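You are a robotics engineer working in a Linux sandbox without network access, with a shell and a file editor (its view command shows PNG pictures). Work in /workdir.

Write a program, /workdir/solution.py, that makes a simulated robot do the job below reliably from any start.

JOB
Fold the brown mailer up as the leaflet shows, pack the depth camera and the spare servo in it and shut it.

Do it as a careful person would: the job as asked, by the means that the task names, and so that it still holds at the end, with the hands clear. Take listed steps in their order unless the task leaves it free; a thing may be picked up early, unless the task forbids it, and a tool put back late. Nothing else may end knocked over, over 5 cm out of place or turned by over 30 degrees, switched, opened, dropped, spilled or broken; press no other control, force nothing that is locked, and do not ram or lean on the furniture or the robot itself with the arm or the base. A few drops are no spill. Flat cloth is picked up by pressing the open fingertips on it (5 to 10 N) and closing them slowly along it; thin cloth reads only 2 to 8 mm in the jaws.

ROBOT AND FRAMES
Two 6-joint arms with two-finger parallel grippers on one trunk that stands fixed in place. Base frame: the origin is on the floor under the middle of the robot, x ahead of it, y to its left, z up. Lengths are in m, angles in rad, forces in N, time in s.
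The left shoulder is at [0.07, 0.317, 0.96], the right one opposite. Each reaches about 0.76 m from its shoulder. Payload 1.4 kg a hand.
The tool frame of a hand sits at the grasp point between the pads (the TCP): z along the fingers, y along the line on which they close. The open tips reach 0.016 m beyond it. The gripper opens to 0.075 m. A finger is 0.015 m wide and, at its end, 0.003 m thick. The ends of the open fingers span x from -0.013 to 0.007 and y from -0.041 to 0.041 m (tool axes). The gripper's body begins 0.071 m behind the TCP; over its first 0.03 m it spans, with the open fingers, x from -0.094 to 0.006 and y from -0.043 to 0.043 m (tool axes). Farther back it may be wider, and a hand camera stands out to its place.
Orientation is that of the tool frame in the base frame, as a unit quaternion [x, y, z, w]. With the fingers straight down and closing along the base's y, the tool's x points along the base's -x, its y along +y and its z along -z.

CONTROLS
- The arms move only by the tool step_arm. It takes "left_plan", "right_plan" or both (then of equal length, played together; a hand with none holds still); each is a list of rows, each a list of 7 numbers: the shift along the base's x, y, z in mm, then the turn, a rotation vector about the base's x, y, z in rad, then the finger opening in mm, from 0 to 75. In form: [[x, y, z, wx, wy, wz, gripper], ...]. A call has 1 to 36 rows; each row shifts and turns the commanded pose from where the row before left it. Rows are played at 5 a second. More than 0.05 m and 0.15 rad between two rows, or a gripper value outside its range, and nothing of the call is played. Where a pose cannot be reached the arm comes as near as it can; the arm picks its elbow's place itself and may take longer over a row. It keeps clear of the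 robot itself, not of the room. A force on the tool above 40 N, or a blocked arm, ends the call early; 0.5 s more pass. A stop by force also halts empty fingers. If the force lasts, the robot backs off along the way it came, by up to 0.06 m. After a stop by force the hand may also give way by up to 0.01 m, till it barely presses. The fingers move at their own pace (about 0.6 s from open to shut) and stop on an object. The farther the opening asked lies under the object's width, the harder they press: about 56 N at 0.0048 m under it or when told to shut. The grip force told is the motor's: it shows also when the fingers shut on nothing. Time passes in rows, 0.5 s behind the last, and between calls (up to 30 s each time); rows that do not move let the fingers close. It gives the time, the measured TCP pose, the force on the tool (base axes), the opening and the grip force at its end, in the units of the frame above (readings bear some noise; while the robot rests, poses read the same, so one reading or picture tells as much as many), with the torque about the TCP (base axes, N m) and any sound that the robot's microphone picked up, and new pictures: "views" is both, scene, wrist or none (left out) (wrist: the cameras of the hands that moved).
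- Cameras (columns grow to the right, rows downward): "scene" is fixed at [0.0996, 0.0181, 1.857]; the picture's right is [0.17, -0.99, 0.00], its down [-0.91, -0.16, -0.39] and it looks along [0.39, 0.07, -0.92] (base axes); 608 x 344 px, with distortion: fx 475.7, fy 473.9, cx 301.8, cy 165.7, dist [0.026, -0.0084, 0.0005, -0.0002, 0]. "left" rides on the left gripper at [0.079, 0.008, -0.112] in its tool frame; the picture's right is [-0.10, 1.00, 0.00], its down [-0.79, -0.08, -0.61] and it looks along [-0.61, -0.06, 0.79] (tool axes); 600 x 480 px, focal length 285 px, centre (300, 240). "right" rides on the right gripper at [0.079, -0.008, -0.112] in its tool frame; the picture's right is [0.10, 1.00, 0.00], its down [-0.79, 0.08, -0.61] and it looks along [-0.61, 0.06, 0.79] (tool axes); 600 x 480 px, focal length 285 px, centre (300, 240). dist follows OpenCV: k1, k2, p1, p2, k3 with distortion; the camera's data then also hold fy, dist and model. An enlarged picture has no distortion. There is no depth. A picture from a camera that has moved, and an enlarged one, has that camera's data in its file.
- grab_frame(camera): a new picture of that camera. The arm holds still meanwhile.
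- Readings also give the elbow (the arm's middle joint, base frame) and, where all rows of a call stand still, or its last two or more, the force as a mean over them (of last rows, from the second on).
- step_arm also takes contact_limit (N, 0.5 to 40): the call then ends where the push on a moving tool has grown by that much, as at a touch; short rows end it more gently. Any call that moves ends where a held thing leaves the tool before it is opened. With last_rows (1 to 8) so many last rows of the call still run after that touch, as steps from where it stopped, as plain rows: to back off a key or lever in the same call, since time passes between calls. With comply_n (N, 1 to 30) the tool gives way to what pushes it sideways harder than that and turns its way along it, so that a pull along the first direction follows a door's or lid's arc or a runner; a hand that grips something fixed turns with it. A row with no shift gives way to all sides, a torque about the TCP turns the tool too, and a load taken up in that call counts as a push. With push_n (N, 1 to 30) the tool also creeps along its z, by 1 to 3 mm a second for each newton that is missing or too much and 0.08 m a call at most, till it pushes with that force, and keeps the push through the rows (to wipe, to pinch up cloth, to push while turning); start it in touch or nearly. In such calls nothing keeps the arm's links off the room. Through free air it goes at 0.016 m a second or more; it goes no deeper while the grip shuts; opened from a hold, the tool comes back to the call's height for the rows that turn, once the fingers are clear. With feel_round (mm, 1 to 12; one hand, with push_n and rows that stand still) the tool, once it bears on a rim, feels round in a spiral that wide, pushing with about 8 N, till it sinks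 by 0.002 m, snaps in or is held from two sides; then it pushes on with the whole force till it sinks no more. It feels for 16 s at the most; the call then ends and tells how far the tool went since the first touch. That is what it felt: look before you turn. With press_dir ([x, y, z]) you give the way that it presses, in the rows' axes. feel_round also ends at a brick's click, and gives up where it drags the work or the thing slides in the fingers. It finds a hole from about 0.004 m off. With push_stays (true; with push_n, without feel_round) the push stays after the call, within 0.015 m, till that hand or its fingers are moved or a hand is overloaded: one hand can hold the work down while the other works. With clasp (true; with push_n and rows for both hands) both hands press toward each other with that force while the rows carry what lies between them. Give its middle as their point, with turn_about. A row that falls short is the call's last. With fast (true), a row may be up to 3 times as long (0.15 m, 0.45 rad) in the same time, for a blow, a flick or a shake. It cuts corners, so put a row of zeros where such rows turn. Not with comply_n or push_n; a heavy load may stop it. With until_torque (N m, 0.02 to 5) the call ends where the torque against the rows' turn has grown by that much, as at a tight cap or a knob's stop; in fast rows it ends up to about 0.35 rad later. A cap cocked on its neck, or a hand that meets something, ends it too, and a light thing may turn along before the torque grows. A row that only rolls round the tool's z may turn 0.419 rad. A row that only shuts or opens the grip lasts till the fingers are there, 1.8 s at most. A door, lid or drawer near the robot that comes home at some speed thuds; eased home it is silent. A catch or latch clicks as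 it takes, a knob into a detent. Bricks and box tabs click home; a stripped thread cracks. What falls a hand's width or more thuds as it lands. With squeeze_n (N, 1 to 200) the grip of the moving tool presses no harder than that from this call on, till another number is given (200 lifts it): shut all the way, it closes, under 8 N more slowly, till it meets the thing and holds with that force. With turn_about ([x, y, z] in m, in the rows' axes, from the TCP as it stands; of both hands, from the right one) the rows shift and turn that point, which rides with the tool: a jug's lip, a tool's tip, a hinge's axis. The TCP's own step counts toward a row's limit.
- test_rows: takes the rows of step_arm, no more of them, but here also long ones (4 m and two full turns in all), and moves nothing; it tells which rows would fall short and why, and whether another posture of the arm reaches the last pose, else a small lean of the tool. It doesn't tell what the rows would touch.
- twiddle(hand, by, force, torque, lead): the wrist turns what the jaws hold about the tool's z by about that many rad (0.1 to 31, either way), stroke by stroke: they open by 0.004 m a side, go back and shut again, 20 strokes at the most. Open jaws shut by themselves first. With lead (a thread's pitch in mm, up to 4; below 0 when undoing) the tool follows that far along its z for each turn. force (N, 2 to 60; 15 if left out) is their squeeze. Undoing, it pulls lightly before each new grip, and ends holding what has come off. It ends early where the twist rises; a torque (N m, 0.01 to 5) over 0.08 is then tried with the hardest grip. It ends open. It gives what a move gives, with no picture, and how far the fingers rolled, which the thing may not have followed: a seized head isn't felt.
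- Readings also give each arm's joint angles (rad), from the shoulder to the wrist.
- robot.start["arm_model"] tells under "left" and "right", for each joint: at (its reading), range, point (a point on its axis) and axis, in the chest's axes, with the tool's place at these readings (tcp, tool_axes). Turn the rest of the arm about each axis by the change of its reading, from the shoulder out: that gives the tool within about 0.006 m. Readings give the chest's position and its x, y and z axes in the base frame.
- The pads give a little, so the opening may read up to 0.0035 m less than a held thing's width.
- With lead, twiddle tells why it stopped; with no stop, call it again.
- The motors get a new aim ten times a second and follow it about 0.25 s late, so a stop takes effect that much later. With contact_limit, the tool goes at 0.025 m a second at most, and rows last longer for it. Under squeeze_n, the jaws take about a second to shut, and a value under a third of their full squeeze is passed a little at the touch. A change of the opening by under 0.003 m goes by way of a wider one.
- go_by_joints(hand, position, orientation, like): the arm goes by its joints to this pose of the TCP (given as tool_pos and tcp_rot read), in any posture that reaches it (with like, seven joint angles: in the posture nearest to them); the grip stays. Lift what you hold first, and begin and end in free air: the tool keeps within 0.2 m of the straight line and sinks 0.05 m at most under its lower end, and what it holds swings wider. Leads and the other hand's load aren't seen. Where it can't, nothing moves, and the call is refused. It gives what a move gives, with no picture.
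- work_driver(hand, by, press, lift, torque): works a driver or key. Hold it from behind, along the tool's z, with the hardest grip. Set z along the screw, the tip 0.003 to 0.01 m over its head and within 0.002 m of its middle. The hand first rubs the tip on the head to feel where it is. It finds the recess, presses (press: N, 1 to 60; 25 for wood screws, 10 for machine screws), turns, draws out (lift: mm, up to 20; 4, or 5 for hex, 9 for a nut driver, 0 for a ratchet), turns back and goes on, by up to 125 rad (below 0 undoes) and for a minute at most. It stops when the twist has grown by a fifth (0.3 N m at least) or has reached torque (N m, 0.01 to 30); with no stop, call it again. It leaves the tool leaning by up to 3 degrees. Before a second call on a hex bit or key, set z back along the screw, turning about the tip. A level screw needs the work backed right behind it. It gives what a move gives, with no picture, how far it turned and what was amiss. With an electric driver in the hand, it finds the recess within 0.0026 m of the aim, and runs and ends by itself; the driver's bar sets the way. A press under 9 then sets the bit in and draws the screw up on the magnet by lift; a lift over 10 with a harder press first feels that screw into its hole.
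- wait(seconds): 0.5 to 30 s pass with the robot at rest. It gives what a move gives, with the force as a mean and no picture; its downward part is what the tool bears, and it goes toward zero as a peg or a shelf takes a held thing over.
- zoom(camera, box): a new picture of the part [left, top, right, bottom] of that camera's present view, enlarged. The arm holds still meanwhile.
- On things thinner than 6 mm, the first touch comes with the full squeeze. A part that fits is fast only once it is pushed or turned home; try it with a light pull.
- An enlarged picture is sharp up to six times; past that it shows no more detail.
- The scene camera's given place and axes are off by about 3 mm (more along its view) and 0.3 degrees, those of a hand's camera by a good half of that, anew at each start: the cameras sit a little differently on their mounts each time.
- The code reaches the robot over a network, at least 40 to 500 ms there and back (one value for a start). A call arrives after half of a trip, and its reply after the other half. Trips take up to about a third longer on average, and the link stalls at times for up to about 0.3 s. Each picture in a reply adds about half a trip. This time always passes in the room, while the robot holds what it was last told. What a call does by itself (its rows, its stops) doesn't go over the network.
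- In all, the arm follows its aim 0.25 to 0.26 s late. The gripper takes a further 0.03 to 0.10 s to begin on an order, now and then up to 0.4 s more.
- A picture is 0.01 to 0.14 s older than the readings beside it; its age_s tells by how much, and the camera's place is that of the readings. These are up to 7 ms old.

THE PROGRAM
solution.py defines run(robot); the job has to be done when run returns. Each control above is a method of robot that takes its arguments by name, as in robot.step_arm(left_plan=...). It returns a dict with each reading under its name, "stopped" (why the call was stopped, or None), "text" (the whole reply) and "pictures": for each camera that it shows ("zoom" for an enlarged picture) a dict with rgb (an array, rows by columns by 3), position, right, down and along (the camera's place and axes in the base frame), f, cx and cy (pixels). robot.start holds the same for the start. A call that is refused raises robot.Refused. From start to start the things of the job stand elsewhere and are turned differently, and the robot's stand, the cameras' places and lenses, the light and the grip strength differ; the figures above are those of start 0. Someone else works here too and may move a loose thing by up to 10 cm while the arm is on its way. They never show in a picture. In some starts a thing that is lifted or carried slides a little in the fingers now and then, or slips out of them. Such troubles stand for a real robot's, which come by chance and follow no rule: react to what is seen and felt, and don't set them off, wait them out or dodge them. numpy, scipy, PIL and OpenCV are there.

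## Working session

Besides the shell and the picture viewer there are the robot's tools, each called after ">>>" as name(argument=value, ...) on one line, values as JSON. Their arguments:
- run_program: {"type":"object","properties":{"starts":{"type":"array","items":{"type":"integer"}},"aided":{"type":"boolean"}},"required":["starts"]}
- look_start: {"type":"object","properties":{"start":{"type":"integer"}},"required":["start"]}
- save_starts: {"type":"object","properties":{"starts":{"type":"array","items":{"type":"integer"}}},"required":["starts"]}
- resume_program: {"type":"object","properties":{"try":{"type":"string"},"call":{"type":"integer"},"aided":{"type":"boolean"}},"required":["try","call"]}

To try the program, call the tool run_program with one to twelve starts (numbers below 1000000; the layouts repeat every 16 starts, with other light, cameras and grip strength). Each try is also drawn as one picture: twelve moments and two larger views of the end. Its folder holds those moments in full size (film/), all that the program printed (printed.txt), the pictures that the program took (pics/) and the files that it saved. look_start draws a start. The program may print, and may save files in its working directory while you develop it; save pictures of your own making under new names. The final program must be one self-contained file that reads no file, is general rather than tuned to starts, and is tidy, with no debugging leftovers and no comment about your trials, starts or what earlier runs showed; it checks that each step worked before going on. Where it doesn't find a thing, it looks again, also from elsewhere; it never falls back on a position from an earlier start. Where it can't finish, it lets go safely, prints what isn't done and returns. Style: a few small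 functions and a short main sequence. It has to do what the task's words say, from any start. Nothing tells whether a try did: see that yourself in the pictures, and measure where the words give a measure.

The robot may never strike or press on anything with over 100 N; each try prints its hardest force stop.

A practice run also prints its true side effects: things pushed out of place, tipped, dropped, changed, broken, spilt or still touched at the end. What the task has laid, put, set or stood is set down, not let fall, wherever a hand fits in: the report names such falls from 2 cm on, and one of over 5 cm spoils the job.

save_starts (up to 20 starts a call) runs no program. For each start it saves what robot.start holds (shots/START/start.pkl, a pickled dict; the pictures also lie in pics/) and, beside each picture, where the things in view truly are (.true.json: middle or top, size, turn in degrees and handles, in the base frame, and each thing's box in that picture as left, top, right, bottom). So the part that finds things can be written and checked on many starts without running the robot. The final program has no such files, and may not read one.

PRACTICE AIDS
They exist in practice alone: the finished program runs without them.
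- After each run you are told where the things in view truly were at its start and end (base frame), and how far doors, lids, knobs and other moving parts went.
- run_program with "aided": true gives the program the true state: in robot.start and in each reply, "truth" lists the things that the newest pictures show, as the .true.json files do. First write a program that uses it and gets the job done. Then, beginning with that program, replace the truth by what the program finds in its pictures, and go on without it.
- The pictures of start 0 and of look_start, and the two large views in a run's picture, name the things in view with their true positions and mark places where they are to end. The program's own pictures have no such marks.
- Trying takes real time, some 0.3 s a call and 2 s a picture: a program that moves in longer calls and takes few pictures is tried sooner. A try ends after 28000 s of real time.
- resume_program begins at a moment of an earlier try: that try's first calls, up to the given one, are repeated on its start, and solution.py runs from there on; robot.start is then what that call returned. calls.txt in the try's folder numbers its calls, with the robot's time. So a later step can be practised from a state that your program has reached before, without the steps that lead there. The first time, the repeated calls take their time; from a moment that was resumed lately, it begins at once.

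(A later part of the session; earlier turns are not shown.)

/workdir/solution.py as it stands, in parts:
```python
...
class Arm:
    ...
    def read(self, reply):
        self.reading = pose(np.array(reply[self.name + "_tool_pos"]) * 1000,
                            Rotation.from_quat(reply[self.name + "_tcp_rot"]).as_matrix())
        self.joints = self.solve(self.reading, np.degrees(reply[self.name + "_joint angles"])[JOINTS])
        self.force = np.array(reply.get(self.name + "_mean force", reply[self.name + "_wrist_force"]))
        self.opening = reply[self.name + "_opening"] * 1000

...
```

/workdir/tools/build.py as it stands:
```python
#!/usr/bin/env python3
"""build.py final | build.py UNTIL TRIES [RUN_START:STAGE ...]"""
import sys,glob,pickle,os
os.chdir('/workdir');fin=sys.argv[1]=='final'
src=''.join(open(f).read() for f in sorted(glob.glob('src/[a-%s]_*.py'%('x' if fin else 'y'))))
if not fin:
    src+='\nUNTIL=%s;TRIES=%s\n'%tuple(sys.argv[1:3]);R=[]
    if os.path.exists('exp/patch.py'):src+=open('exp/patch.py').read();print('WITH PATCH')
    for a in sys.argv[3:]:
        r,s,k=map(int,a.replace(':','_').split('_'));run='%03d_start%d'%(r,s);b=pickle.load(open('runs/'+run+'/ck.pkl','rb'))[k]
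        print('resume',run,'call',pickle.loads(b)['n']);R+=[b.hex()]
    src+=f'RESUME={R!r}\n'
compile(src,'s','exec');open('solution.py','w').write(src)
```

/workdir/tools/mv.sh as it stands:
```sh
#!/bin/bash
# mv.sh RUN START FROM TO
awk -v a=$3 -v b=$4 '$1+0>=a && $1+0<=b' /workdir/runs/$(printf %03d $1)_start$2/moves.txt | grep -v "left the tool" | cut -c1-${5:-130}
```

```bash
cd /workdir && cat src/g_steps.py src/h_close.py src/i_main.py
```

```text
# ---------------------------------------------------------------- folding

KINKS = {"front": ((-22, -44), -Y, 67.8), "flap": ((0, 203), Y, 63)}


def kink(rig, box, near, panel):
    """Pinch a flat panel from behind its crease to its edge and roll the hand, so that the edge stays off the table."""
    spot, away, width = KINKS[panel]
    arm, attitude = rig.arm(near * away[1]), facing(180, 5)
    finger = -np.sign(attitude[:, 1] @ away)

    def at(height, roll, opening=width, force=0):
        pivot, offset = np.array([*spot, CARD + height]), finger * opening / 2
        tool = box.place(turn(np.cross(away, Z), roll, pivot) @ tip_at(pivot, attitude, offset), near)
        return arm.pushing(tool, -force * Z, near * offset)

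    rig.move({arm: [(at(60, -2, 74), 74), at(5, -2, 74)]}, rest=2)
    rig.move({arm: [at(-2, -3, 74)]}, speed=3, rest=2)
    rig.move({arm: [(at(-2, -3), width - 1)]}, rest=4, squeeze_n=12)
    rig.move({arm: [at(-1, -3.5 + min(box.folds[panel] / 3, 2), force=16)]}, speed=3, rest=1)
    rig.move({arm: [(arm.aim, 45)] * 4 + [at(-1, roll, force=17) for roll in (-1, 1, 4, 8, 12, 16, 20, 25, 30, 35)]}, rest=2)
    rig.move({arm: [at(-1, 35, force=10), (at(-1, 35, force=5), 75)]}, rest=3)
    rig.move({arm: [at(0, 35, 70), at(10, 35, 70), at(70, 10, 75)]}, speed=15, squeeze_n=200)


def fold_back(rig, box, near, angle):
    holder, pusher = rig.arm(-near), rig.arm(near)
    hold, *way_out = [box.place(tip_at((0, y, z), facing(90, 47, -90)), near)
                      for y, z in ((-14, 4), (-24, 9), (-125, 40), (-185, 45))]
    above, before, under = [box.place(tip_at((0, y, z), facing(270, 57, 90)), near)
                            for y, z in ((285, 50), (278, 5.5), (252, 5.5))]

    def by_flap(fold, bend, gap=0):
        folds = {"back": fold, "lid": bend, "flap": box.folds["flap"] + bend / 2}
        return box.place(touching(folds, "flap", (0, 253), facing(270, 57, 90), gap), near)

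    def at(fold, gap=-2):
        tilt, way = np.interp(fold, (45, 90, 130), (78, 55, 35)), np.interp(fold, (45, 90), (122, 110))
        return on_panel(box, "back", fold, (0, way), facing(270, tilt, 90), gap, near)

    rig.move({pusher: [(above, 0), before]})
    hold_down(rig, holder, hold, 15)
    rig.move({pusher: [under]}, speed=5)
    rig.move({pusher: [by_flap(fold, min(fold * 0.8, 10)) for fold in range(5, 96, 5)]}, speed=15, rest=20)
    rig.move({pusher: [by_flap(fold, 0, max(0, 15 - fold / 4)) for fold in range(100, 30, -10)]}, speed=25)
    rig.move({pusher: [drawn_back(at(43, 8), 60), at(43, 8)]})
    rig.move({pusher: [at(fold) for fold in np.linspace(50, 132, 9)]}, speed=12, rest=10)
    rig.move({holder: [hold, *way_out]}, speed=20)
    rig.move({pusher: [pusher.pushing(at(angle), -6 * Z)]}, speed=4)
    insist(rig, pusher, at(angle))
    rig.move({pusher: [at(fold, 0) for fold in np.arange(angle - 5, 75, -10)] + [at(72, 8), drawn_back(at(72, 8), 70)]}, speed=20)


def fold_front(rig, box, near, angle):
    holder, pusher, outward = rig.arm(near), rig.arm(-near), np.clip(368 - box.pose[0, 3], 0, 25)
    *way_in, hold = [box.place(tip_at(place - outward * X, rotation(6 * X) @ facing(180, 13, 3)), near)
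                     for place in ((130, 130, 190), (150, 50, 190), (110, -25, 140), (35, 20, 4))]
    above, before, under = [box.place(tip_at((-22 - outward, y, z), facing(90, 57, -90)), near)
                            for y, z in ((-135, 50), (-122, 5.5), (-101, 5.5))]

    def at(fold, gap=-2):
        return on_panel(box, "front", fold, (-22 - outward, -102), facing(90, 57, -90), gap, near)

    rig.move({pusher: [(above, 0), before], holder: [(tool, 0) for tool in way_in]})
    hold_down(rig, holder, hold, 16)
    rig.move({pusher: [under]}, speed=5)
    for folds, force in zip(np.array_split(np.linspace(20, angle, 13), 3), (16, 14, 11)):
        rig.move({pusher: [at(fold) for fold in folds], holder: [holder.pushing(hold, -force * Z)]}, speed=10)
    insist(rig, pusher, at(angle))
    rig.move({pusher: [at(fold, 0) for fold in np.arange(angle - 5, 75, -10)] + [at(72, 8), drawn_back(at(72, 8), 90)]}, speed=20)
    rig.move({holder: [hold, drawn_back(hold, 10), drawn_back(hold, 95), *way_in[::-1]]})


EAR_ATTITUDES = {"front ear": {0: (121, 31, -69), 160: (204, 45, -20)},
                 "back ear": {0: (200, 58, 52), 55: (137, 58, 60), 110: (118, 59, 47), 170: (127, 48, -15)}}


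def fold_ear(rig, box, ear, side, angle):
    arm, start = rig.arm(side), box.folds[ear, side]

    def at(fold, gap=0):
        return on_panel(box, (ear, side), fold, (115, -91) if ear == "front ear" else (116, 76),
                        keyed(fold, EAR_ATTITUDES[ear]), gap, side)

    rig.move({arm: [(drawn_back(at(start, 18), 60), 0)]}, rest=1)
    rig.move({arm: [at(start, 16)]}, speed=20, rest=1)
    for folds in np.array_split(np.linspace(start, angle, 15), 3):
        rig.move({arm: [at(fold) for fold in folds]}, speed=8, spin=2)
    insist(rig, arm, at(angle))
    rig.move({arm: [at(fold) for fold in np.arange(angle - 10, 90, -15)] + [at(85, 10), raised(at(85, 25), 70)]}, speed=20, spin=4)


def fold_ears(rig, box, side, goal):
    holder = rig.arm(-side)
    take(rig, holder, front_grasp(box, -side))
    box = box.folded({"front": 84})
    grasp = front_grasp(box, -side)
    rig.move({holder: [grasp, holder.pushing(grasp, -8 * Z)]}, speed=4, spin=2)
    for ear, angle in (("back ear", 172), ("front ear", 163)):
        if box.folds[ear, side] < 85:
            fold_ear(rig, box.folded({"back": 85}), ear, side, angle)
    box = box.folded({"front": 89})
    rig.move({holder: [holder.pushing(front_grasp(box, -side), -8 * Z)]}, speed=4, spin=2)
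    box = carry(rig, holder, box, front_grasp(box, -side), goal)
    let_go(rig, holder, front_grasp(box, -side))
    return box


def on_side(box, side, folds, spot, tilt, opening=None):
    """Pose and opening with the inner finger on the inner wall; unless told, the other backs the outer wall."""
    frames = Mailer(np.eye(4), zip((("outer", 1), ("top", 1), ("inner", 1)), folds)).frames()
    place = apply(frames["inner", 1], (spot, -5, -1))
    if opening is None:
        opening = (85.5 - place[0]) / cos(tilt)
    return box.place(tip_at(place, rotation(Y * tilt) @ facing(90, min(36, folds[0] * 0.7)), opening / 2), side), opening


def raise_side(rig, box, side):
    holder, arm, grasp = rig.arm(-side), rig.arm(side), lid_grasp(box, -side)

    def at(fold, spot=195):
        return on_side(box, side, (fold, min(9, fold), min(8, fold)), spot, 57, 0)[0]

    rig.move({arm: [(raised(at(0, 232), 60), 0), raised(at(0, 232), 20)]})
    take(rig, holder, grasp, 50, 70)
    rig.move({holder: [raised(turn(box.pose[:3, 1], -10 * side, box.pose[:3, 3]) @ grasp, 25)],
              arm: [raised(at(0, 232), 14)]}, speed=10, spin=3, rest=1)
    rig.move({arm: [raised(at(0, 192), 14)]}, speed=10)
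    rig.move({arm: [at(12)], holder: [raised(grasp, -1)]}, speed=6, spin=2)
    rig.move({arm: [at(fold) for fold in range(20, 91, 10)]}, speed=12, spin=2, rest=20)
    rig.move({arm: [at(fold) for fold in range(80, 29, -10)] + [at(30, 235), raised(at(30, 235), 50)]}, speed=20, spin=4)
    let_go(rig, holder, grasp, 50, 70)


def seat_tab(rig, arm, tool):
    """Squeeze the rolled wall shut and stroke it down with a light grip till its tab clicks."""
    for squeeze in (14, 18, 22):
        rig.move({arm: [(arm.aim, 20), tool]}, speed=3, rest=3, squeeze_n=200)
        rig.move({arm: [(tool, 0)]}, rest=20)
        rig.move({arm: [tool]}, rest=4, squeeze_n=squeeze)
        rig.move({arm: [arm.pushing(tool, -(squeeze + 4) * Z)]}, speed=2, rest=10)
        if "click" in rig.heard:
            break
    rig.move({arm: [(arm.pose, 0), (arm.pose, 30)]}, speed=4, rest=4)
    rig.move({arm: [drawn_back(tool, 70)]}, speed=20, squeeze_n=200)


def press_home(rig, box, side):
    """Press the rolled wall's top level, so that its tab sits deep in the floor."""
    arm, tool = rig.arm(side), box.place(tip_at((76, -14, 67), facing(90, 34, -90)), side)
    rig.move({arm: [(drawn_back(tool, 20), 0)]}, rest=2)
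    insist(rig, arm, drawn_back(tool, 20), [1])
    tool = drawn_back(arm.aim, -20)
    rig.move({arm: [tool, arm.pushing(tool, 19 * unit(tool[:3, 2] - Z))]}, speed=4, rest=10)
    rig.move({arm: [tool, drawn_back(tool, 40)]}, speed=10)


def roll_side(rig, box, side):
    holder, arm = rig.arm(-side), rig.arm(side)
    slack, upright, eased = [raised(lid_grasp(box.folded({"back": fold, "lid": 0}), -side), -1)
                             for fold in (87 if box.folds["outer", -side] > 80 else 82, 92, 90)]

    def at(*key):
        return on_side(box, side, *key)

    rig.heard = ""
    rig.move({arm: [at((40, 0, 0), 270, 57, 0), at((25, 0, 0), 245, 57, 0), at((25, 0, 0), 205, 57, 0)]})
    take(rig, holder, lid_grasp(box, -side), 50, 70)
    rig.move({holder: [slack]}, speed=6, spin=2)
    rig.move({arm: [at((fold, 8, 7), 195, 57, 0) for fold in range(40, 91, 10)]}, speed=12, spin=2)
    rig.move({arm: [at((90, 28, 12), 185, 45, 0), at((90, 43, 12), 180, 35, 55), at((90, 63, 12), 178, 35, 55)]}, speed=8, spin=2)
    rig.move({holder: [upright]}, speed=6, spin=2)
    rig.move({arm: [at((90, 88, 12), 178, 33, 48), at((90, 105, 15), 178, 25)]}, speed=5, spin=2, rest=20)
    rig.move({arm: [at((90, 98, 40), 190, 10), at((90, 95, 55), 194, 0)], holder: [upright, eased]}, speed=6, spin=3)
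    rig.move({arm: [at((90, 90, 70), 198, 0)]}, speed=3, rest=3)
    seat_tab(rig, arm, at((90, 90, 90), 193, 0)[0])
    press_home(rig, box, side)
    let_go(rig, holder, eased, 50, 70)


# ---------------------------------------------------------------- shutting

WING_ATTITUDES = {0: (213, 52, 35), 80: (160, 52, 40), 156: (125, 60, 25)}
FLAP_ATTITUDES = {60: (80, 30, 0), 185: (88, 58, -25)}


def fold_wing(rig, box, side, angle, goal):
    holder, arm = rig.arm(-side), rig.arm(side)
    take(rig, holder, top_grasp(box, -side), 50, 80)
    box = carry(rig, holder, box, top_grasp(box, -side), goal)

    def at(fold, gap=0):
        return on_panel(box, ("wing", side), fold, (114, 172), keyed(fold, WING_ATTITUDES), gap, side)

    start = box.folds["wing", side]
    if start > 75:
        angle += 1.5 * (92 - start)
    rig.move({arm: [(drawn_back(at(start, 18), 60), 0)]}, rest=1)
    rig.move({arm: [at(start, 16)]}, speed=20, rest=1)
    for folds in np.array_split(np.linspace(start, angle, 15), 3):
        rig.move({arm: [at(fold) for fold in folds]}, speed=8, spin=2)
    insist(rig, arm, at(angle), along=(at(angle, 1) - at(angle))[:3, 3])
    rig.move({arm: [at(fold) for fold in np.arange(angle - 10, 80, -15)] + [at(75, 10), drawn_back(at(75, 25), 60)]}, speed=20, spin=4)
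    let_go(rig, holder, top_grasp(box, -side), 50, 68)
    return box


def fold_flap(rig, box, angle, goal):
    holder, arm, start = rig.right, rig.left, box.folds["flap"]

    def at(fold, lean=0):
        return top_grasp(box.folded({"flap": fold, "lid": box.folds["lid"] - lean}), -1, "flap")

    grasp = front_grasp(box, 1, 32)
    take(rig, holder, grasp)
    rig.move({holder: [holder.pushing(grasp, -8 * Z)]}, speed=4)
    take(rig, arm, at(start), 45, 60)
    rig.move({arm: [at(start + (angle - start) * part, 30 * part) for part in np.linspace(0, 1, 12)]}, speed=8, spin=3, rest=25)
    rig.move({arm: [at(angle - (angle - 60) * part, 30 - 35 * part) for part in np.linspace(0, 1, 6)]}, speed=8, spin=3)
    let_go(rig, arm, at(60, -5), 25, 60)
    box = box.folded({"front": 88})
    box = carry(rig, holder, box, front_grasp(box, 1, 32), goal)
    let_go(rig, holder, front_grasp(box, 1, 32), retreat=190)
    return box


def on_lid(box, fold, gap=0):
    """The open hand with one fingertip on the lid and, once that is half shut, the other behind the back wall."""
    def tip(angle):
        return apply(Mailer(np.eye(4), {"back": 91, "lid": angle}).frames()["lid"], (0, 173, -4 - gap))

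    line = unit(tip(max(fold, 40)) - (0, 55, 54))
    fingers = cos(35) * np.cross(X, line) - sin(35) * X
    attitude = axes(fingers, X)
    return box.pose @ tip_at(tip(fold), attitude, 36.5 * np.sign(attitude[:, 1] @ line))


def on_flap(box, lid, fold, gap=0):
    return on_panel(box.folded({"back": 91, "lid": lid}), "flap", fold, (0, np.interp(lid, (30, 72), (252, 243))),
                    keyed(lid + fold, FLAP_ATTITUDES), gap)


def tuck_in(rig, box, lid):
    """Lower the lid, while the other hand keeps the flap bent, till the flap is behind the front wall."""
    presser, guide, flap = rig.right, rig.left, box.folds["flap"]
    rig.move({guide: [(drawn_back(on_flap(box, lid, flap, 18), 50), 0), on_flap(box, lid, flap, 14)]}, rest=1)
    for start, end in pairwise([(lid, flap), (max(lid, 20), 100), (max(lid, 40), 117), (52, 119), (62, 119), (72, 113)]):
        lag = pose(np.clip(guide.aim[:3, 3] - guide.pose[:3, 3], -8, 8))
        way = np.linspace(start, end, 6)
        rig.move({guide: [lag @ on_flap(box, *folds) for folds in way], presser: [on_lid(box, folds[0]) for folds in way]},
                 speed=5, spin=2, rest=1)
    rig.move({presser: [on_lid(box, 78)]}, speed=4, spin=2, rest=1)
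    rig.move({guide: [drawn_back(on_flap(box, 72, 113), 20), raised(drawn_back(on_flap(box, 72, 113), 35), 50)]}, speed=8)


def shut_lid(rig, box):
    presser, lid = rig.right, box.folds["lid"] + 1.7 * (box.folds["back"] - 91)
    rig.move({presser: [(drawn_back(on_lid(box, lid, 16), 45), 70), on_lid(box, lid, 14)]}, rest=1)
    if lid < 72:
        tuck_in(rig, box, lid)
    rig.move({presser: [on_lid(box, fold) for fold in (82, 86, 91)]}, speed=4, spin=2)
    insist(rig, presser, on_lid(box, 91, -3), (1, 1, 30))
    rig.move({presser: [on_lid(box, 90), drawn_back(on_lid(box, 90), 80)]}, speed=8)


# ---------------------------------------------------------------- the job

# folds tells, for each panel that a step moves, the least angle that will do (None if hidden) and the usual one.
Step = namedtuple("Step", "title station action arguments folds")


def station(rig, x, y, yaw, beyond, before=78):
    """A pose for the mailer about x ahead, with that much free table beyond and before it."""
    near, far = rig.free_strip
    return pose((max(min(x, far - beyond), near + before), y, TABLE)) @ turn(Z, yaw)


def flat_station(rig, near):
    """Where the blank lies with its lid toward the hand of the near side."""
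    return station(rig, 385, 80 * near, -90 - 90 * near, 222)


def tray_steps(rig, near):
    flat, square = flat_station(rig, near), station(rig, 385, 0, -90, 185)
    askew = {side: station(rig, 420, 0, -90 - 26 * side, 148) for side in SIDES}

    def ears(wall, usual):
        return {(wall + " ear", side): (-90, usual) for side in SIDES}

    yield Step("lift the front wall", flat, kink, (near, "front"), {"front": (10, 16)})
    yield Step("lift the tuck flap", flat, kink, (near, "flap"), {"flap": (10, 16)})
    yield Step("fold the back wall", flat, fold_back, (near, 144), {"back": (72, 85), **ears("back", -11)})
    yield Step("fold the front wall", flat, fold_front, (near, 160), {"front": (82, 88), **ears("front", -20)})
    for side, after in ((near, askew[-near]), (-near, square)):
        yield Step("fold the ears", askew[side], fold_ears, (side, after),
                   {"back": (55, 70), ("back ear", side): (85, 95), ("front ear", side): (85, 95)})
    for side in SIDES:
        yield Step("raise the side walls", square, raise_side, (side,), {"back": (55, 79), ("outer", side): (35, 48)})
    for side in SIDES:
        yield Step("roll the side walls in", station(rig, 410, 0, -90, 160), roll_side, (side,),
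                   {"back": (70, 88), ("outer", side): (84, 90), ("top", side): (None, 83), ("inner", side): (None, 97),
                    ("back ear", side): (None, 90), ("front ear", side): (None, 90)})


def lid_steps(rig):
    for side in (-1, 1):
        yield Step("fold the lid's wings", None, fold_wing, (side, 157, station(rig, 372, 40 * side, -90 - 18 * side, 200, 35)),
                   {("wing", side): (89, 92)})
    shutting = station(rig, 390, 10, -145, 180, 100)
    yield Step("fold the tuck flap", station(rig, 380, 28, -110, 190, 45), fold_flap, (110, shutting), {"flap": (48, 62)})
    yield Step("shut the lid", shutting, shut_lid, (), {"back": (80, 91), "lid": (86, 89), "flap": (80, 92)})


def persist(rig, attempt, tries=5):
    """Repeat an attempt till it tells of success."""
    trouble = "it doesn't stay as it should"
    for _ in range(tries):
        try:
            if attempt():
                return
        except Failed as failure:
            trouble = failure
            back_off(rig)
    raise Failed(trouble)


class Job:
    """Does the steps, and knows which one it is at."""

    def __init__(self, rig):
        self.rig, self.near, self.title = rig, 1, "find the mailer"

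    def lay_out(self):
        rig = self.rig
        self.near = 1 if survey(rig, find_blank(rig)).pose[0, 0] < 0 else -1
        self.title = "make room for folding"
        for item in ITEMS:
            persist(rig, lambda: put_aside(rig, rig.box, item), 6)
        observe(rig, rig.box)
        self.do(Step("lay the mailer out", flat_station(rig, self.near), survey, (), {}))

    def do(self, step):
        def attempt():
            nonlocal seen
            box, seen = rig.box if seen else observe(rig, rig.box, wanted), False
            if step.station is not None:
                box = bring(rig, box, step.station)
            box = step.action(rig, box, *step.arguments) or box
            box, seen = observe(rig, box.folded({name: usual for name, (_, usual) in step.folds.items()}), wanted), True
            return all(box.folds[name] >= least for name, least in wanted.items())

        rig, self.title, seen = self.rig, step.title, True
        wanted = {name: least for name, (least, _) in step.folds.items() if least is not None}
        persist(rig, attempt)

    def pack(self, item):
        rig, self.title = self.rig, f"pack the {item.name}"
        goal = station(rig, *item.site, 150, 100)
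        persist(rig, lambda: pack(rig, bring(rig, observe(rig, rig.box), goal), item), 7)


def run(robot):
    job = Job(Rig(robot))
    try:
        job.lay_out()
        for step in tray_steps(job.rig, job.near):
            job.do(step)
        for item in ITEMS:
            job.pack(item)
        for step in lid_steps(job.rig):
            job.do(step)
        print("The mailer is folded, packed and shut.")
    except (Failed, robot.Refused) as trouble:
        print(f"Not done: could not {job.title} ({trouble}); the later steps are left undone.")
        back_off(job.rig)
```

```bash
cd /workdir && cat src/y_dev.py; ls tools exp old; ls runs | tail -20; cat tools/sum.py; cat tools/inbox.py
```

```text
# ================= DEV ONLY
import pickle,traceback,sys
np.set_printoptions(precision=1,suppress=True,linewidth=200)
def mlog(*a):
    with open('moves.txt','a') as f: print(*a,file=f)
def log(*a):
    mlog(*a)
    with open('log.txt','a') as f: print(*a,file=f)
SHORT={'left lid wing':'Lw','right lid wing':'Rw','lid':'lid','tuck flap':'flap','back wall':'B','front wall':'F','left back ear':'LB','right back ear':'RB','left front ear':'LF','right front ear':'RF','left outer wall':'Lo','right outer wall':'Ro','left wall top':'Lt','right wall top':'Rt','left inner wall':'Li','right inner wall':'Ri'}
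LONG={'lid':'lid','flap':'flap','B':'back','F':'front',**{a+k:(n,s) for a,s in(('L',-1),('R',1)) for k,n in dict(w='wing',B='back ear',F='front ear',o='outer',t='top',i='inner').items()}}
def tthing(r,name='brown mailer'):
    for t in r.get('truth',[]):
        if t['name']==name:return pose([t['centre'][0]*1000,t['centre'][1]*1000,740])@turn(Z,t['yaw']+90*(name=='spare servo')),t
    return None,None
def tang(r):
    T={SHORT[x['name'][13:]]:x for x in r.get('truth',[]) if 'now' in x and x['name'][13:] in SHORT};A={k:round(x['now'],1) for k,x in T.items()};B=tthing(r)[0]
    if B is not None:
        for w,ks,sg in(('B',('LB','RB'),1),('F',('LF','RF'),-1)):
            for k in ks:
                if w not in A and k in T:a=np.array(T[k]['axis'])@B[:3,:3];a*=np.sign(a[2]+.01*sg*a[1]);A[w]=round(np.degrees(np.arctan2(a[2],sg*a[1])),1)
        if 'B' not in A and 'lid' in T:p=apply(inv(B),np.array(T['lid']['pivot'])*1000);A['B']=round(np.degrees(np.arctan2(p[2]-1.5,p[1]-51.5)),1)
    return A
class G: B=None;A={};shown={};lastB=None;items={};k=0;rec=[];ck={}
class Proxy:
    def __init__(s,robot,n=0): s.robot=robot;s.start=s.last=robot.start;s.n=n;s.Refused=robot.Refused;s.time=robot.start.get('time',0)
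    def __getattr__(s,k):
        def f(**kw):
            s.n+=1;r=getattr(s.robot,k)(**kw);s.last=r;s.time=r.get('time',s.time);G.A.update(tang(r))
            if tthing(r)[1]:G.B=tthing(r)[0]
            for n in('spare servo','depth camera'):
                if tthing(r,n)[1]:G.items[n[-5:]]=tthing(r,n)
            ex=[l for l in r['text'].split('\n') if l and not any(k in l for k in('tool_pos','tcp_rot','force:','moment','opening','joint angles','elbow','chest','time:','joints allow','stops so far','head pan','hardest press'))]
            if ex and k not in('zoom','grab_frame'):log(s.n,'!!',' '.join(ex)[:200])
            return r
        return f
def hook(owner,name):
    def deco(f):
        old=owner[name] if isinstance(owner,dict) else getattr(owner,name);new=lambda *a,**k:f(old,*a,**k)
        owner.__setitem__(name,new) if isinstance(owner,dict) else setattr(owner,name,new)
    return deco
def P3(T): return '(%.0f %.0f %.0f)'%(T[0,3],T[1,3],heading(T[:,0]))
def E3(T,B,per=360): d=difference(T,B);return 'e(%.0f %.0f %.0f)'%(d[0],d[1],wrap(d[5],per))
@hook(Rig,'look')
def _(old,rig,arm):
    v=old(rig,arm);v.meta=dict(n=G.p.n,pic={k:x for k,x in G.p.last['pictures'][arm.name].items() if k!='rgb'},pose=v.pose,arm=arm.name,joints=arm.joints,tool=arm.pose,B=G.B,A=dict(G.A),items=dict(G.items),png=cv2.imencode('.png',G.p.last['pictures'][arm.name]['rgb'])[1]);G.rec.append(v.meta);return v
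@hook(Rig,'move')
def _(old,rig,paths,*a,**k):
    try:old(rig,paths,*a,**k)
    finally:
        B,t=tthing(G.p.last);o=[G.p.n,sys._getframe(2).f_code.co_name[:9]];F=G.B if G.B is not None else rig.box.pose if rig.box else np.eye(4)
        for a in rig.arms:
            if a not in paths and norm(a.force)<12:continue
            f=a.force@F[:3,:3];o+=[a.name[0]+'(%.0f %.0f %.0f)'%tuple(apply(inv(F)@a.pose,TIP))+('F(%.0f %.0f %.0f)'%tuple(f) if norm(f)>7 else '')+('g%.1f'%a.opening if .3<a.opening<74 else '')]
        if t:
            d=difference(B,G.lastB if G.lastB is not None else B);G.lastB=B
            if abs(d).max()>1.5:o+=['d(%.0f %.0f %.0f)'%(*(d[:3]@B[:3,:3])[:2],d[5])]
            if t['tilt']:o+=['tilt%d'%t['tilt']]
        for n,v in sorted(G.A.items()):
            if abs(v-G.shown.get(n,0))>1.2:o+=['%s=%.0f'%(n,v)];G.shown[n]=v
        mlog(*o)
@hook(globals(),'interpret')
def _(old,M,V,doubtful):
    S,mf=old(M,V,doubtful);V[-1].meta.update(M=(M.pose,M.folds),doubtful=list(doubtful),S=(S.pose,S.folds))
    log(G.p.n,' see',P3(S.pose),E3(S.pose,G.B) if G.B is not None else '','mf%.2f'%mf,*['%s=%.0f'%(k,S.folds[n])+('/%.0f'%G.A[k] if k in G.A else '') for k,n in LONG.items() if n in doubtful or k in G.A and abs(S.folds[n]-G.A[k])>(4 if type(n) is str else 9)]);return S,mf
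@hook(globals(),'learn_errors')
def _(old,arms,surveys):
    P,m=old(arms,surveys);log(G.p.n,' learn',E3(P,G.B) if G.B is not None else '',len(m),'med %.1f max %.1f'%(np.median(m),m.max()));mlog(*[a.error for a in arms]);return P,m
@hook(globals(),'free_strip')
def _(old,*V): r=old(*V);log('  strip',*r);return r
@hook(globals(),'match')
def _(old,v,item,places):
    P=old(v,item,places);v.meta.update(item=item.name,places=places);t=G.items.get(item.name[-5:])
    (log if P is not None or len(places)<4 else mlog)(G.p.n,' ',item.name,'-' if P is None else P3(P)+(E3(P,t[0],360 if item is SERVO else 180)+('tilt%d'%t[1]['tilt'] if t[1].get('tilt') else '') if t else ''));return P
@hook(globals(),'back_off')
def _(old,rig): log(G.p.n,'FAILED',sys.exc_info()[1]);old(rig)
class Stop(Exception): pass
@hook(globals(),'persist')
def _(old,rig,attempt,tries=5):
    n=[0]
    def f():
        n[0]+=1
        if n[0]>TRIES+(tries>5)*2:log(G.p.n,'GIVE UP at',G.k,G.job.title);raise Stop
        if n[0]>1 and tries==5:log(G.p.n,'AGAIN',G.job.title)
        return attempt()
    return old(rig,f,tries)
def staged(name):
    @hook(Job,name)
    def _(old,job,*a):
        G.job=job
        if getattr(G,'busy',0):return old(job,*a)
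        G.k+=1;rig=job.rig
        if CK and G.k<=CK['k']:
            if G.k==1:rig.box=Mailer(*CK['box']);job.near=CK['near'];G.A.update(CK['A']);G.shown.update(CK['A'])
            return
        if G.k>UNTIL:raise Stop
        G.busy=1;old(job,*a);G.busy=0
        rig.move({rig.left:[rig.left.aim]})
        G.ck[G.k]=pickle.dumps(dict(k=G.k,n=G.p.n,t=G.p.time,arms=[a.__dict__ for a in rig.arms],strip=rig.free_strip,box=(rig.box.pose,rig.box.folds),near=job.near,A=G.A));log(G.p.n,'== %d'%G.k,job.title,'t=%.0f'%G.p.time)
for _n in('lay_out','do','pack'):staged(_n)
@hook(Rig,'__init__')
def _(old,rig,robot):
    if not CK:return old(rig,robot)
    rig.robot=robot;rig.left,rig.right=rig.arms=Arm.__new__(Arm),Arm.__new__(Arm);rig.heard='';rig.surveys=[];rig.free_strip=CK['strip']
    for a,d in zip(rig.arms,CK['arms']):a.__dict__=d
@hook(globals(),'run')
def _(old,robot):
    global CK
    CK=min((pickle.loads(bytes.fromhex(r)) for r in RESUME),key=lambda c:abs(c['t']-robot.start['time'])*.02+norm(c['arms'][0]['reading'][:3,3]-np.array(robot.start['left_tool_pos'])*1000)) if RESUME and robot.start['time']>1 else None
    G.p=Proxy(robot,CK['n'] if CK else 0)
    try: old(G.p)
    except Stop: pass
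    except Exception: log(traceback.format_exc()[-450:]);print('EXC')
    finally: pickle.dump(G.rec,open('rec.pkl','wb'));pickle.dump(G.ck,open('ck.pkl','wb'));log('end t=%.0f'%G.p.time)
exp:
body.py
cal.py
e1.py
e10.py
e11.py
e2.py
e3.py
e4.py
e5.py
e6.py
e7.py
e8.py
e9.py

old:
base.py
bot0.py
e1.py
v1
v2
v3

tools:
build.py
calib.py
calib2.py
d1.py
d2.py
d3.py
d4.py
d5.py
design.py
dry.py
ed.py
inbox.py
last.sh
lib.py
mont.py
mv.sh
p1.py
p10.py
p2.py
p3.py
p4.py
p5.py
p6.py
p7.py
p8.py
p9.py
perr.py
plan.py
rect.py
sum.py
t1.py
t2.py
top.py
top2.py
v1.py
v10.py
v11.py
v12.py
v13.py
v14.py
v2.py
v3.py
v4.py
v5.py
v6.py
v7.py
v8.py
v9.py
w1.py
w2.py
061_start36
061_start51
061_start53
061_start57
061_start58
061_start61
061_start62
061_start63
061_start64
061_start65
062_start64
063_start64
064_start28
064_start55
064_start56
064_start59
064_start60
064_start66
064_start71
064_start82
import sys,glob,re
for d in sorted(glob.glob('/workdir/runs/%03d_*'%int(sys.argv[1]))):
    if len(sys.argv)>2 and d.split('start')[-1] not in sys.argv[2:]:continue
    print('##',d.split('/')[-1]);L=open(d+'/log.txt').read().split('\n');k=0
    for i,l in enumerate(L):
        if '==' in l:k=int(l.split()[2]);continue
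        if 'left the tool' in l or ('FAILED stopped' in l):continue
        m=re.search(r'mf(\S+)',l)
        if 'AGAIN' in l and 'see' in L[i-1]:print('  [%d]'%(k+1),L[i-1][:150],'AGAIN')
        elif re.search('!!|FAILED|GIVE|Error|Trace| -$',l) and 'click' not in l or m and float(m[1])>.05:print('  [%d]'%(k+1),l[:140])
    print('  clicks',sum('click' in l for l in L),'stage',k,L[-2])
exec(open('/workdir/tools/lib.py').read())
for d in sorted(glob.glob('/workdir/runs/%s_*/rec.pkl'%sys.argv[1])):
    o=[]
    for r in load(d):
        if len(r.get('places',[]))==4:
            k=r['item'][-5:]
            for kk in (['servo'] if k=='servo' else ['servo','amera']):
                P=inv(r['B'])@r['items'][kk][0];o+=['%s(%.0f %.0f z%.0f %.0f)'%(kk[0],P[0,3],P[1,3],r['items'][kk][1]['centre'][2]*1000-740,heading(P[:,0]))]
    if o:print(d.split('/')[-2],*o)
```

```bash
cd /workdir && cp -r src old/v4 && bash tools/mv.sh 64 71 78 100; grep -n "^8[5-9] \|^9[0-5] " runs/064_start71/log.txt | cut -c1-250; python3 tools/build.py final && (python3 -m pyflakes solution.py 2>&1 | head); awk 'length>125' solution.py | wc -l; wc solution.py
```

```text
78 observe l(-188 7 194) r(230 9 195)
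80  see (377 109 -85) e(4 0 0) mf0.01
81 drag l(-78 88 10) r(79 -5 12)
82 drag l(-80 86 1)F(1 2 12) r(83 -7 1)F(3 -5 12)
83 drag l(-68 68 2)F(-4 6 12) r(98 -8 2)F(-3 3 11) d(94 -130 43)
84 drag l(-65 65 58) r(98 -4 59)
85 observe l(-102 176 191) r(132 -125 195)
87  see (360 -52 -42) e(4 -1 0) mf0.01
88 drag l(-30 125 8) r(35 -46 10)
89 drag l(-33 126 1)F(-3 -1 11) r(34 -50 2)F(0 -4 14)
90 !! stopped in row 19 (left hand): the force on the tool passed its limit at 40 N (the readings are from after the stop); the co
90 drag l(-34 118 3)F(-5 2 5) r(44 -49 3) d(21 -29 25)
90 FAILED stopped in row 19 (left hand): the force on the tool passed its limit at 40 N (the readings are from after the stop); th
91 back_off l(-34 118 3)F(-5 2 6) r(44 -49 3)
92 back_off l(-34 118 3)F(-4 2 6)
93 back_off l(-53 124 96)
94 back_off r(44 -49 3)
95 back_off r(37 -55 99)
95 AGAIN lay the mailer out
96 observe l(-53 251 193) r(45 -120 192)
100  see (372 -85 -18) e(4 0 -1) mf0.01
15:87  see (360 -52 -42) e(4 -1 0) mf0.01
16:90 !! stopped in row 19 (left hand): the force on the tool passed its limit at 40 N (the readings are from after the stop); the commanded pose is now the measured one
17:90 FAILED stopped in row 19 (left hand): the force on the tool passed its limit at 40 N (the readings are from after the stop); the commanded pose is now the measured one
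18:95 AGAIN lay the mailer out
python3.13: No module named pyflakes
9
 1504  9221 73280 solution.py
```

```bash
cd /workdir && cat > tools/unused.py <<'E'
import ast,re,collections
s=open('/workdir/solution.py').read();t=ast.parse(s)
loads=collections.Counter([n.id for n in ast.walk(t) if isinstance(n,ast.Name) and isinstance(n.ctx,ast.Load)]+[n.attr for n in ast.walk(t) if isinstance(n,ast.Attribute) and isinstance(n.ctx,ast.Load)])
for n in ast.walk(t):
    if isinstance(n,(ast.FunctionDef,ast.ClassDef)) and not loads[n.name] and n.name not in('run','__init__'):print('unused def',n.name)
    if isinstance(n,ast.Attribute) and isinstance(n.ctx,ast.Store) and not loads[n.attr]:print('unused attr',n.attr)
    if isinstance(n,ast.alias) and not loads[n.asname or n.name]:print('unused import',n.name)
    if isinstance(n,ast.Name) and isinstance(n.ctx,ast.Store) and not loads[n.id] and n.id!='_':print('unused name',n.id)
    if isinstance(n,ast.FunctionDef):
        L={m.id for m in ast.walk(n) if isinstance(m,ast.Name) and isinstance(m.ctx,ast.Load)}
        for a in n.args.args:
            if a.arg not in L:print('unused arg',n.name,a.arg)
        for m in ast.walk(n):
            if isinstance(m,ast.Name) and isinstance(m.ctx,ast.Store) and m.id not in L and m.id!='_':print('unused local',n.name,m.id)
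for i,l in enumerate(s.split('\n'),1):
    if len(l)>120:print(i,len(l),l.strip()[:140])
E
python3 tools/unused.py; cat tools/ed.py
```

```text
unused def wrap
223 121 joints = self.solve(self.within_reach(inv(self.mounting(self.error)) @ target), self.aim_joints) - self.error[:6]
388 121 return self.folded({(name[0], name[1] * side): fold for name, fold in self.folds.items() if type(name) is tuple})
516 121 grown, shrunk = ([change(mask, np.ones((size, size))) for size in (5, 15)] for change in (cv2.dilate, cv2.erode))
626 128 loose = ["x", "y", "yaw", *(name for name in NAMES[1:] if name in doubtful or name in NAMES[1:5] and expected["back"] > 30)]
852 125 rig.move({arm: [(arm.pose, min(arm.opening + 20 * (1 < arm.opening < 25), 75))]}, speed=5, rest=3, squeeze_n=200)
920 122 if place is not None and (place := match(point_at(rig, item.side, place[:3, 3], 125), item, [place])) is not None:
955 126 grasp, end = tip_at(hold, facing(azimuth + skew, tilt)), site @ turn(Z, yaw) @ tip_at(hold, facing(azimuth, tilt))
1150 125 rig.move({arm: [(arm.aim, 45)] * 4 + [at(-1, roll, force=17) for roll in (-1, 1, 4, 8, 12, 16, 20, 25, 30, 35)]}, rest=2)
1180 130 rig.move({pusher: [at(fold, 0) for fold in np.arange(angle - 5, 75, -10)] + [at(72, 8), drawn_back(at(72, 8), 70)]}, speed=20)
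1199 130 rig.move({pusher: [at(fold, 0) for fold in np.arange(angle - 5, 75, -10)] + [at(72, 8), drawn_back(at(72, 8), 90)]}, speed=20)
1219 131 rig.move({arm: [at(fold) for fold in np.arange(angle - 10, 90, -15)] + [at(85, 10), raised(at(85, 25), 70)]}, speed=20, spin=4)
1244 121 return box.place(tip_at(place, rotation(Y * tilt) @ facing(90, min(36, folds[0] * 0.7)), opening / 2), side), opening
1260 121 rig.move({arm: [at(fold) for fold in range(80, 29, -10)] + [at(30, 235), raised(at(30, 235), 50)]}, speed=20, spin=4)
1300 130 rig.move({arm: [at((90, 28, 12), 185, 45, 0), at((90, 43, 12), 180, 35, 55), at((90, 63, 12), 178, 35, 55)]}, speed=8, spin=2)
1332 135 rig.move({arm: [at(fold) for fold in np.arange(angle - 10, 80, -15)] + [at(75, 10), drawn_back(at(75, 25), 60)]}, speed=20, spin=4)
1347 128 rig.move({arm: [at(start + (angle - start) * part, 30 * part) for part in np.linspace(0, 1, 12)]}, speed=8, spin=3, rest=25)
1376 121 for start, end in pairwise([(lid, flap), (max(lid, 20), 100), (max(lid, 40), 117), (52, 119), (62, 119), (72, 113)]):
1379 123 rig.move({guide: [lag @ on_flap(box, *folds) for folds in way], presser: [on_lid(box, folds[0]) for folds in way]},
1382 122 rig.move({guide: [drawn_back(on_flap(box, 72, 113), 20), raised(drawn_back(on_flap(box, 72, 113), 35), 50)]}, speed=8)
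1436 128 yield Step("fold the lid's wings", None, fold_wing, (side, 157, station(rig, 372, 40 * side, -90 - 18 * side, 200, 35)),
1439 122 yield Step("fold the tuck flap", station(rig, 380, 28, -110, 190, 45), fold_flap, (110, shutting), {"flap": (48, 62)})
def ed(name,*pairs):
    import glob
    f=glob.glob('/workdir/src/%s*.py'%name)[0] if '/' not in name else '/workdir/'+name;s=open(f).read()
    for a,b in zip(pairs[::2],pairs[1::2]):
        if isinstance(a,tuple):
            i=s.index(a[0]);j=s.index(a[1],i+1) if a[1] else len(s);s=s[:i]+b+s[j:]
        else:
            assert a in s,(name,a);s=s.replace(a,b)
    open(f,'w').write(s)
```

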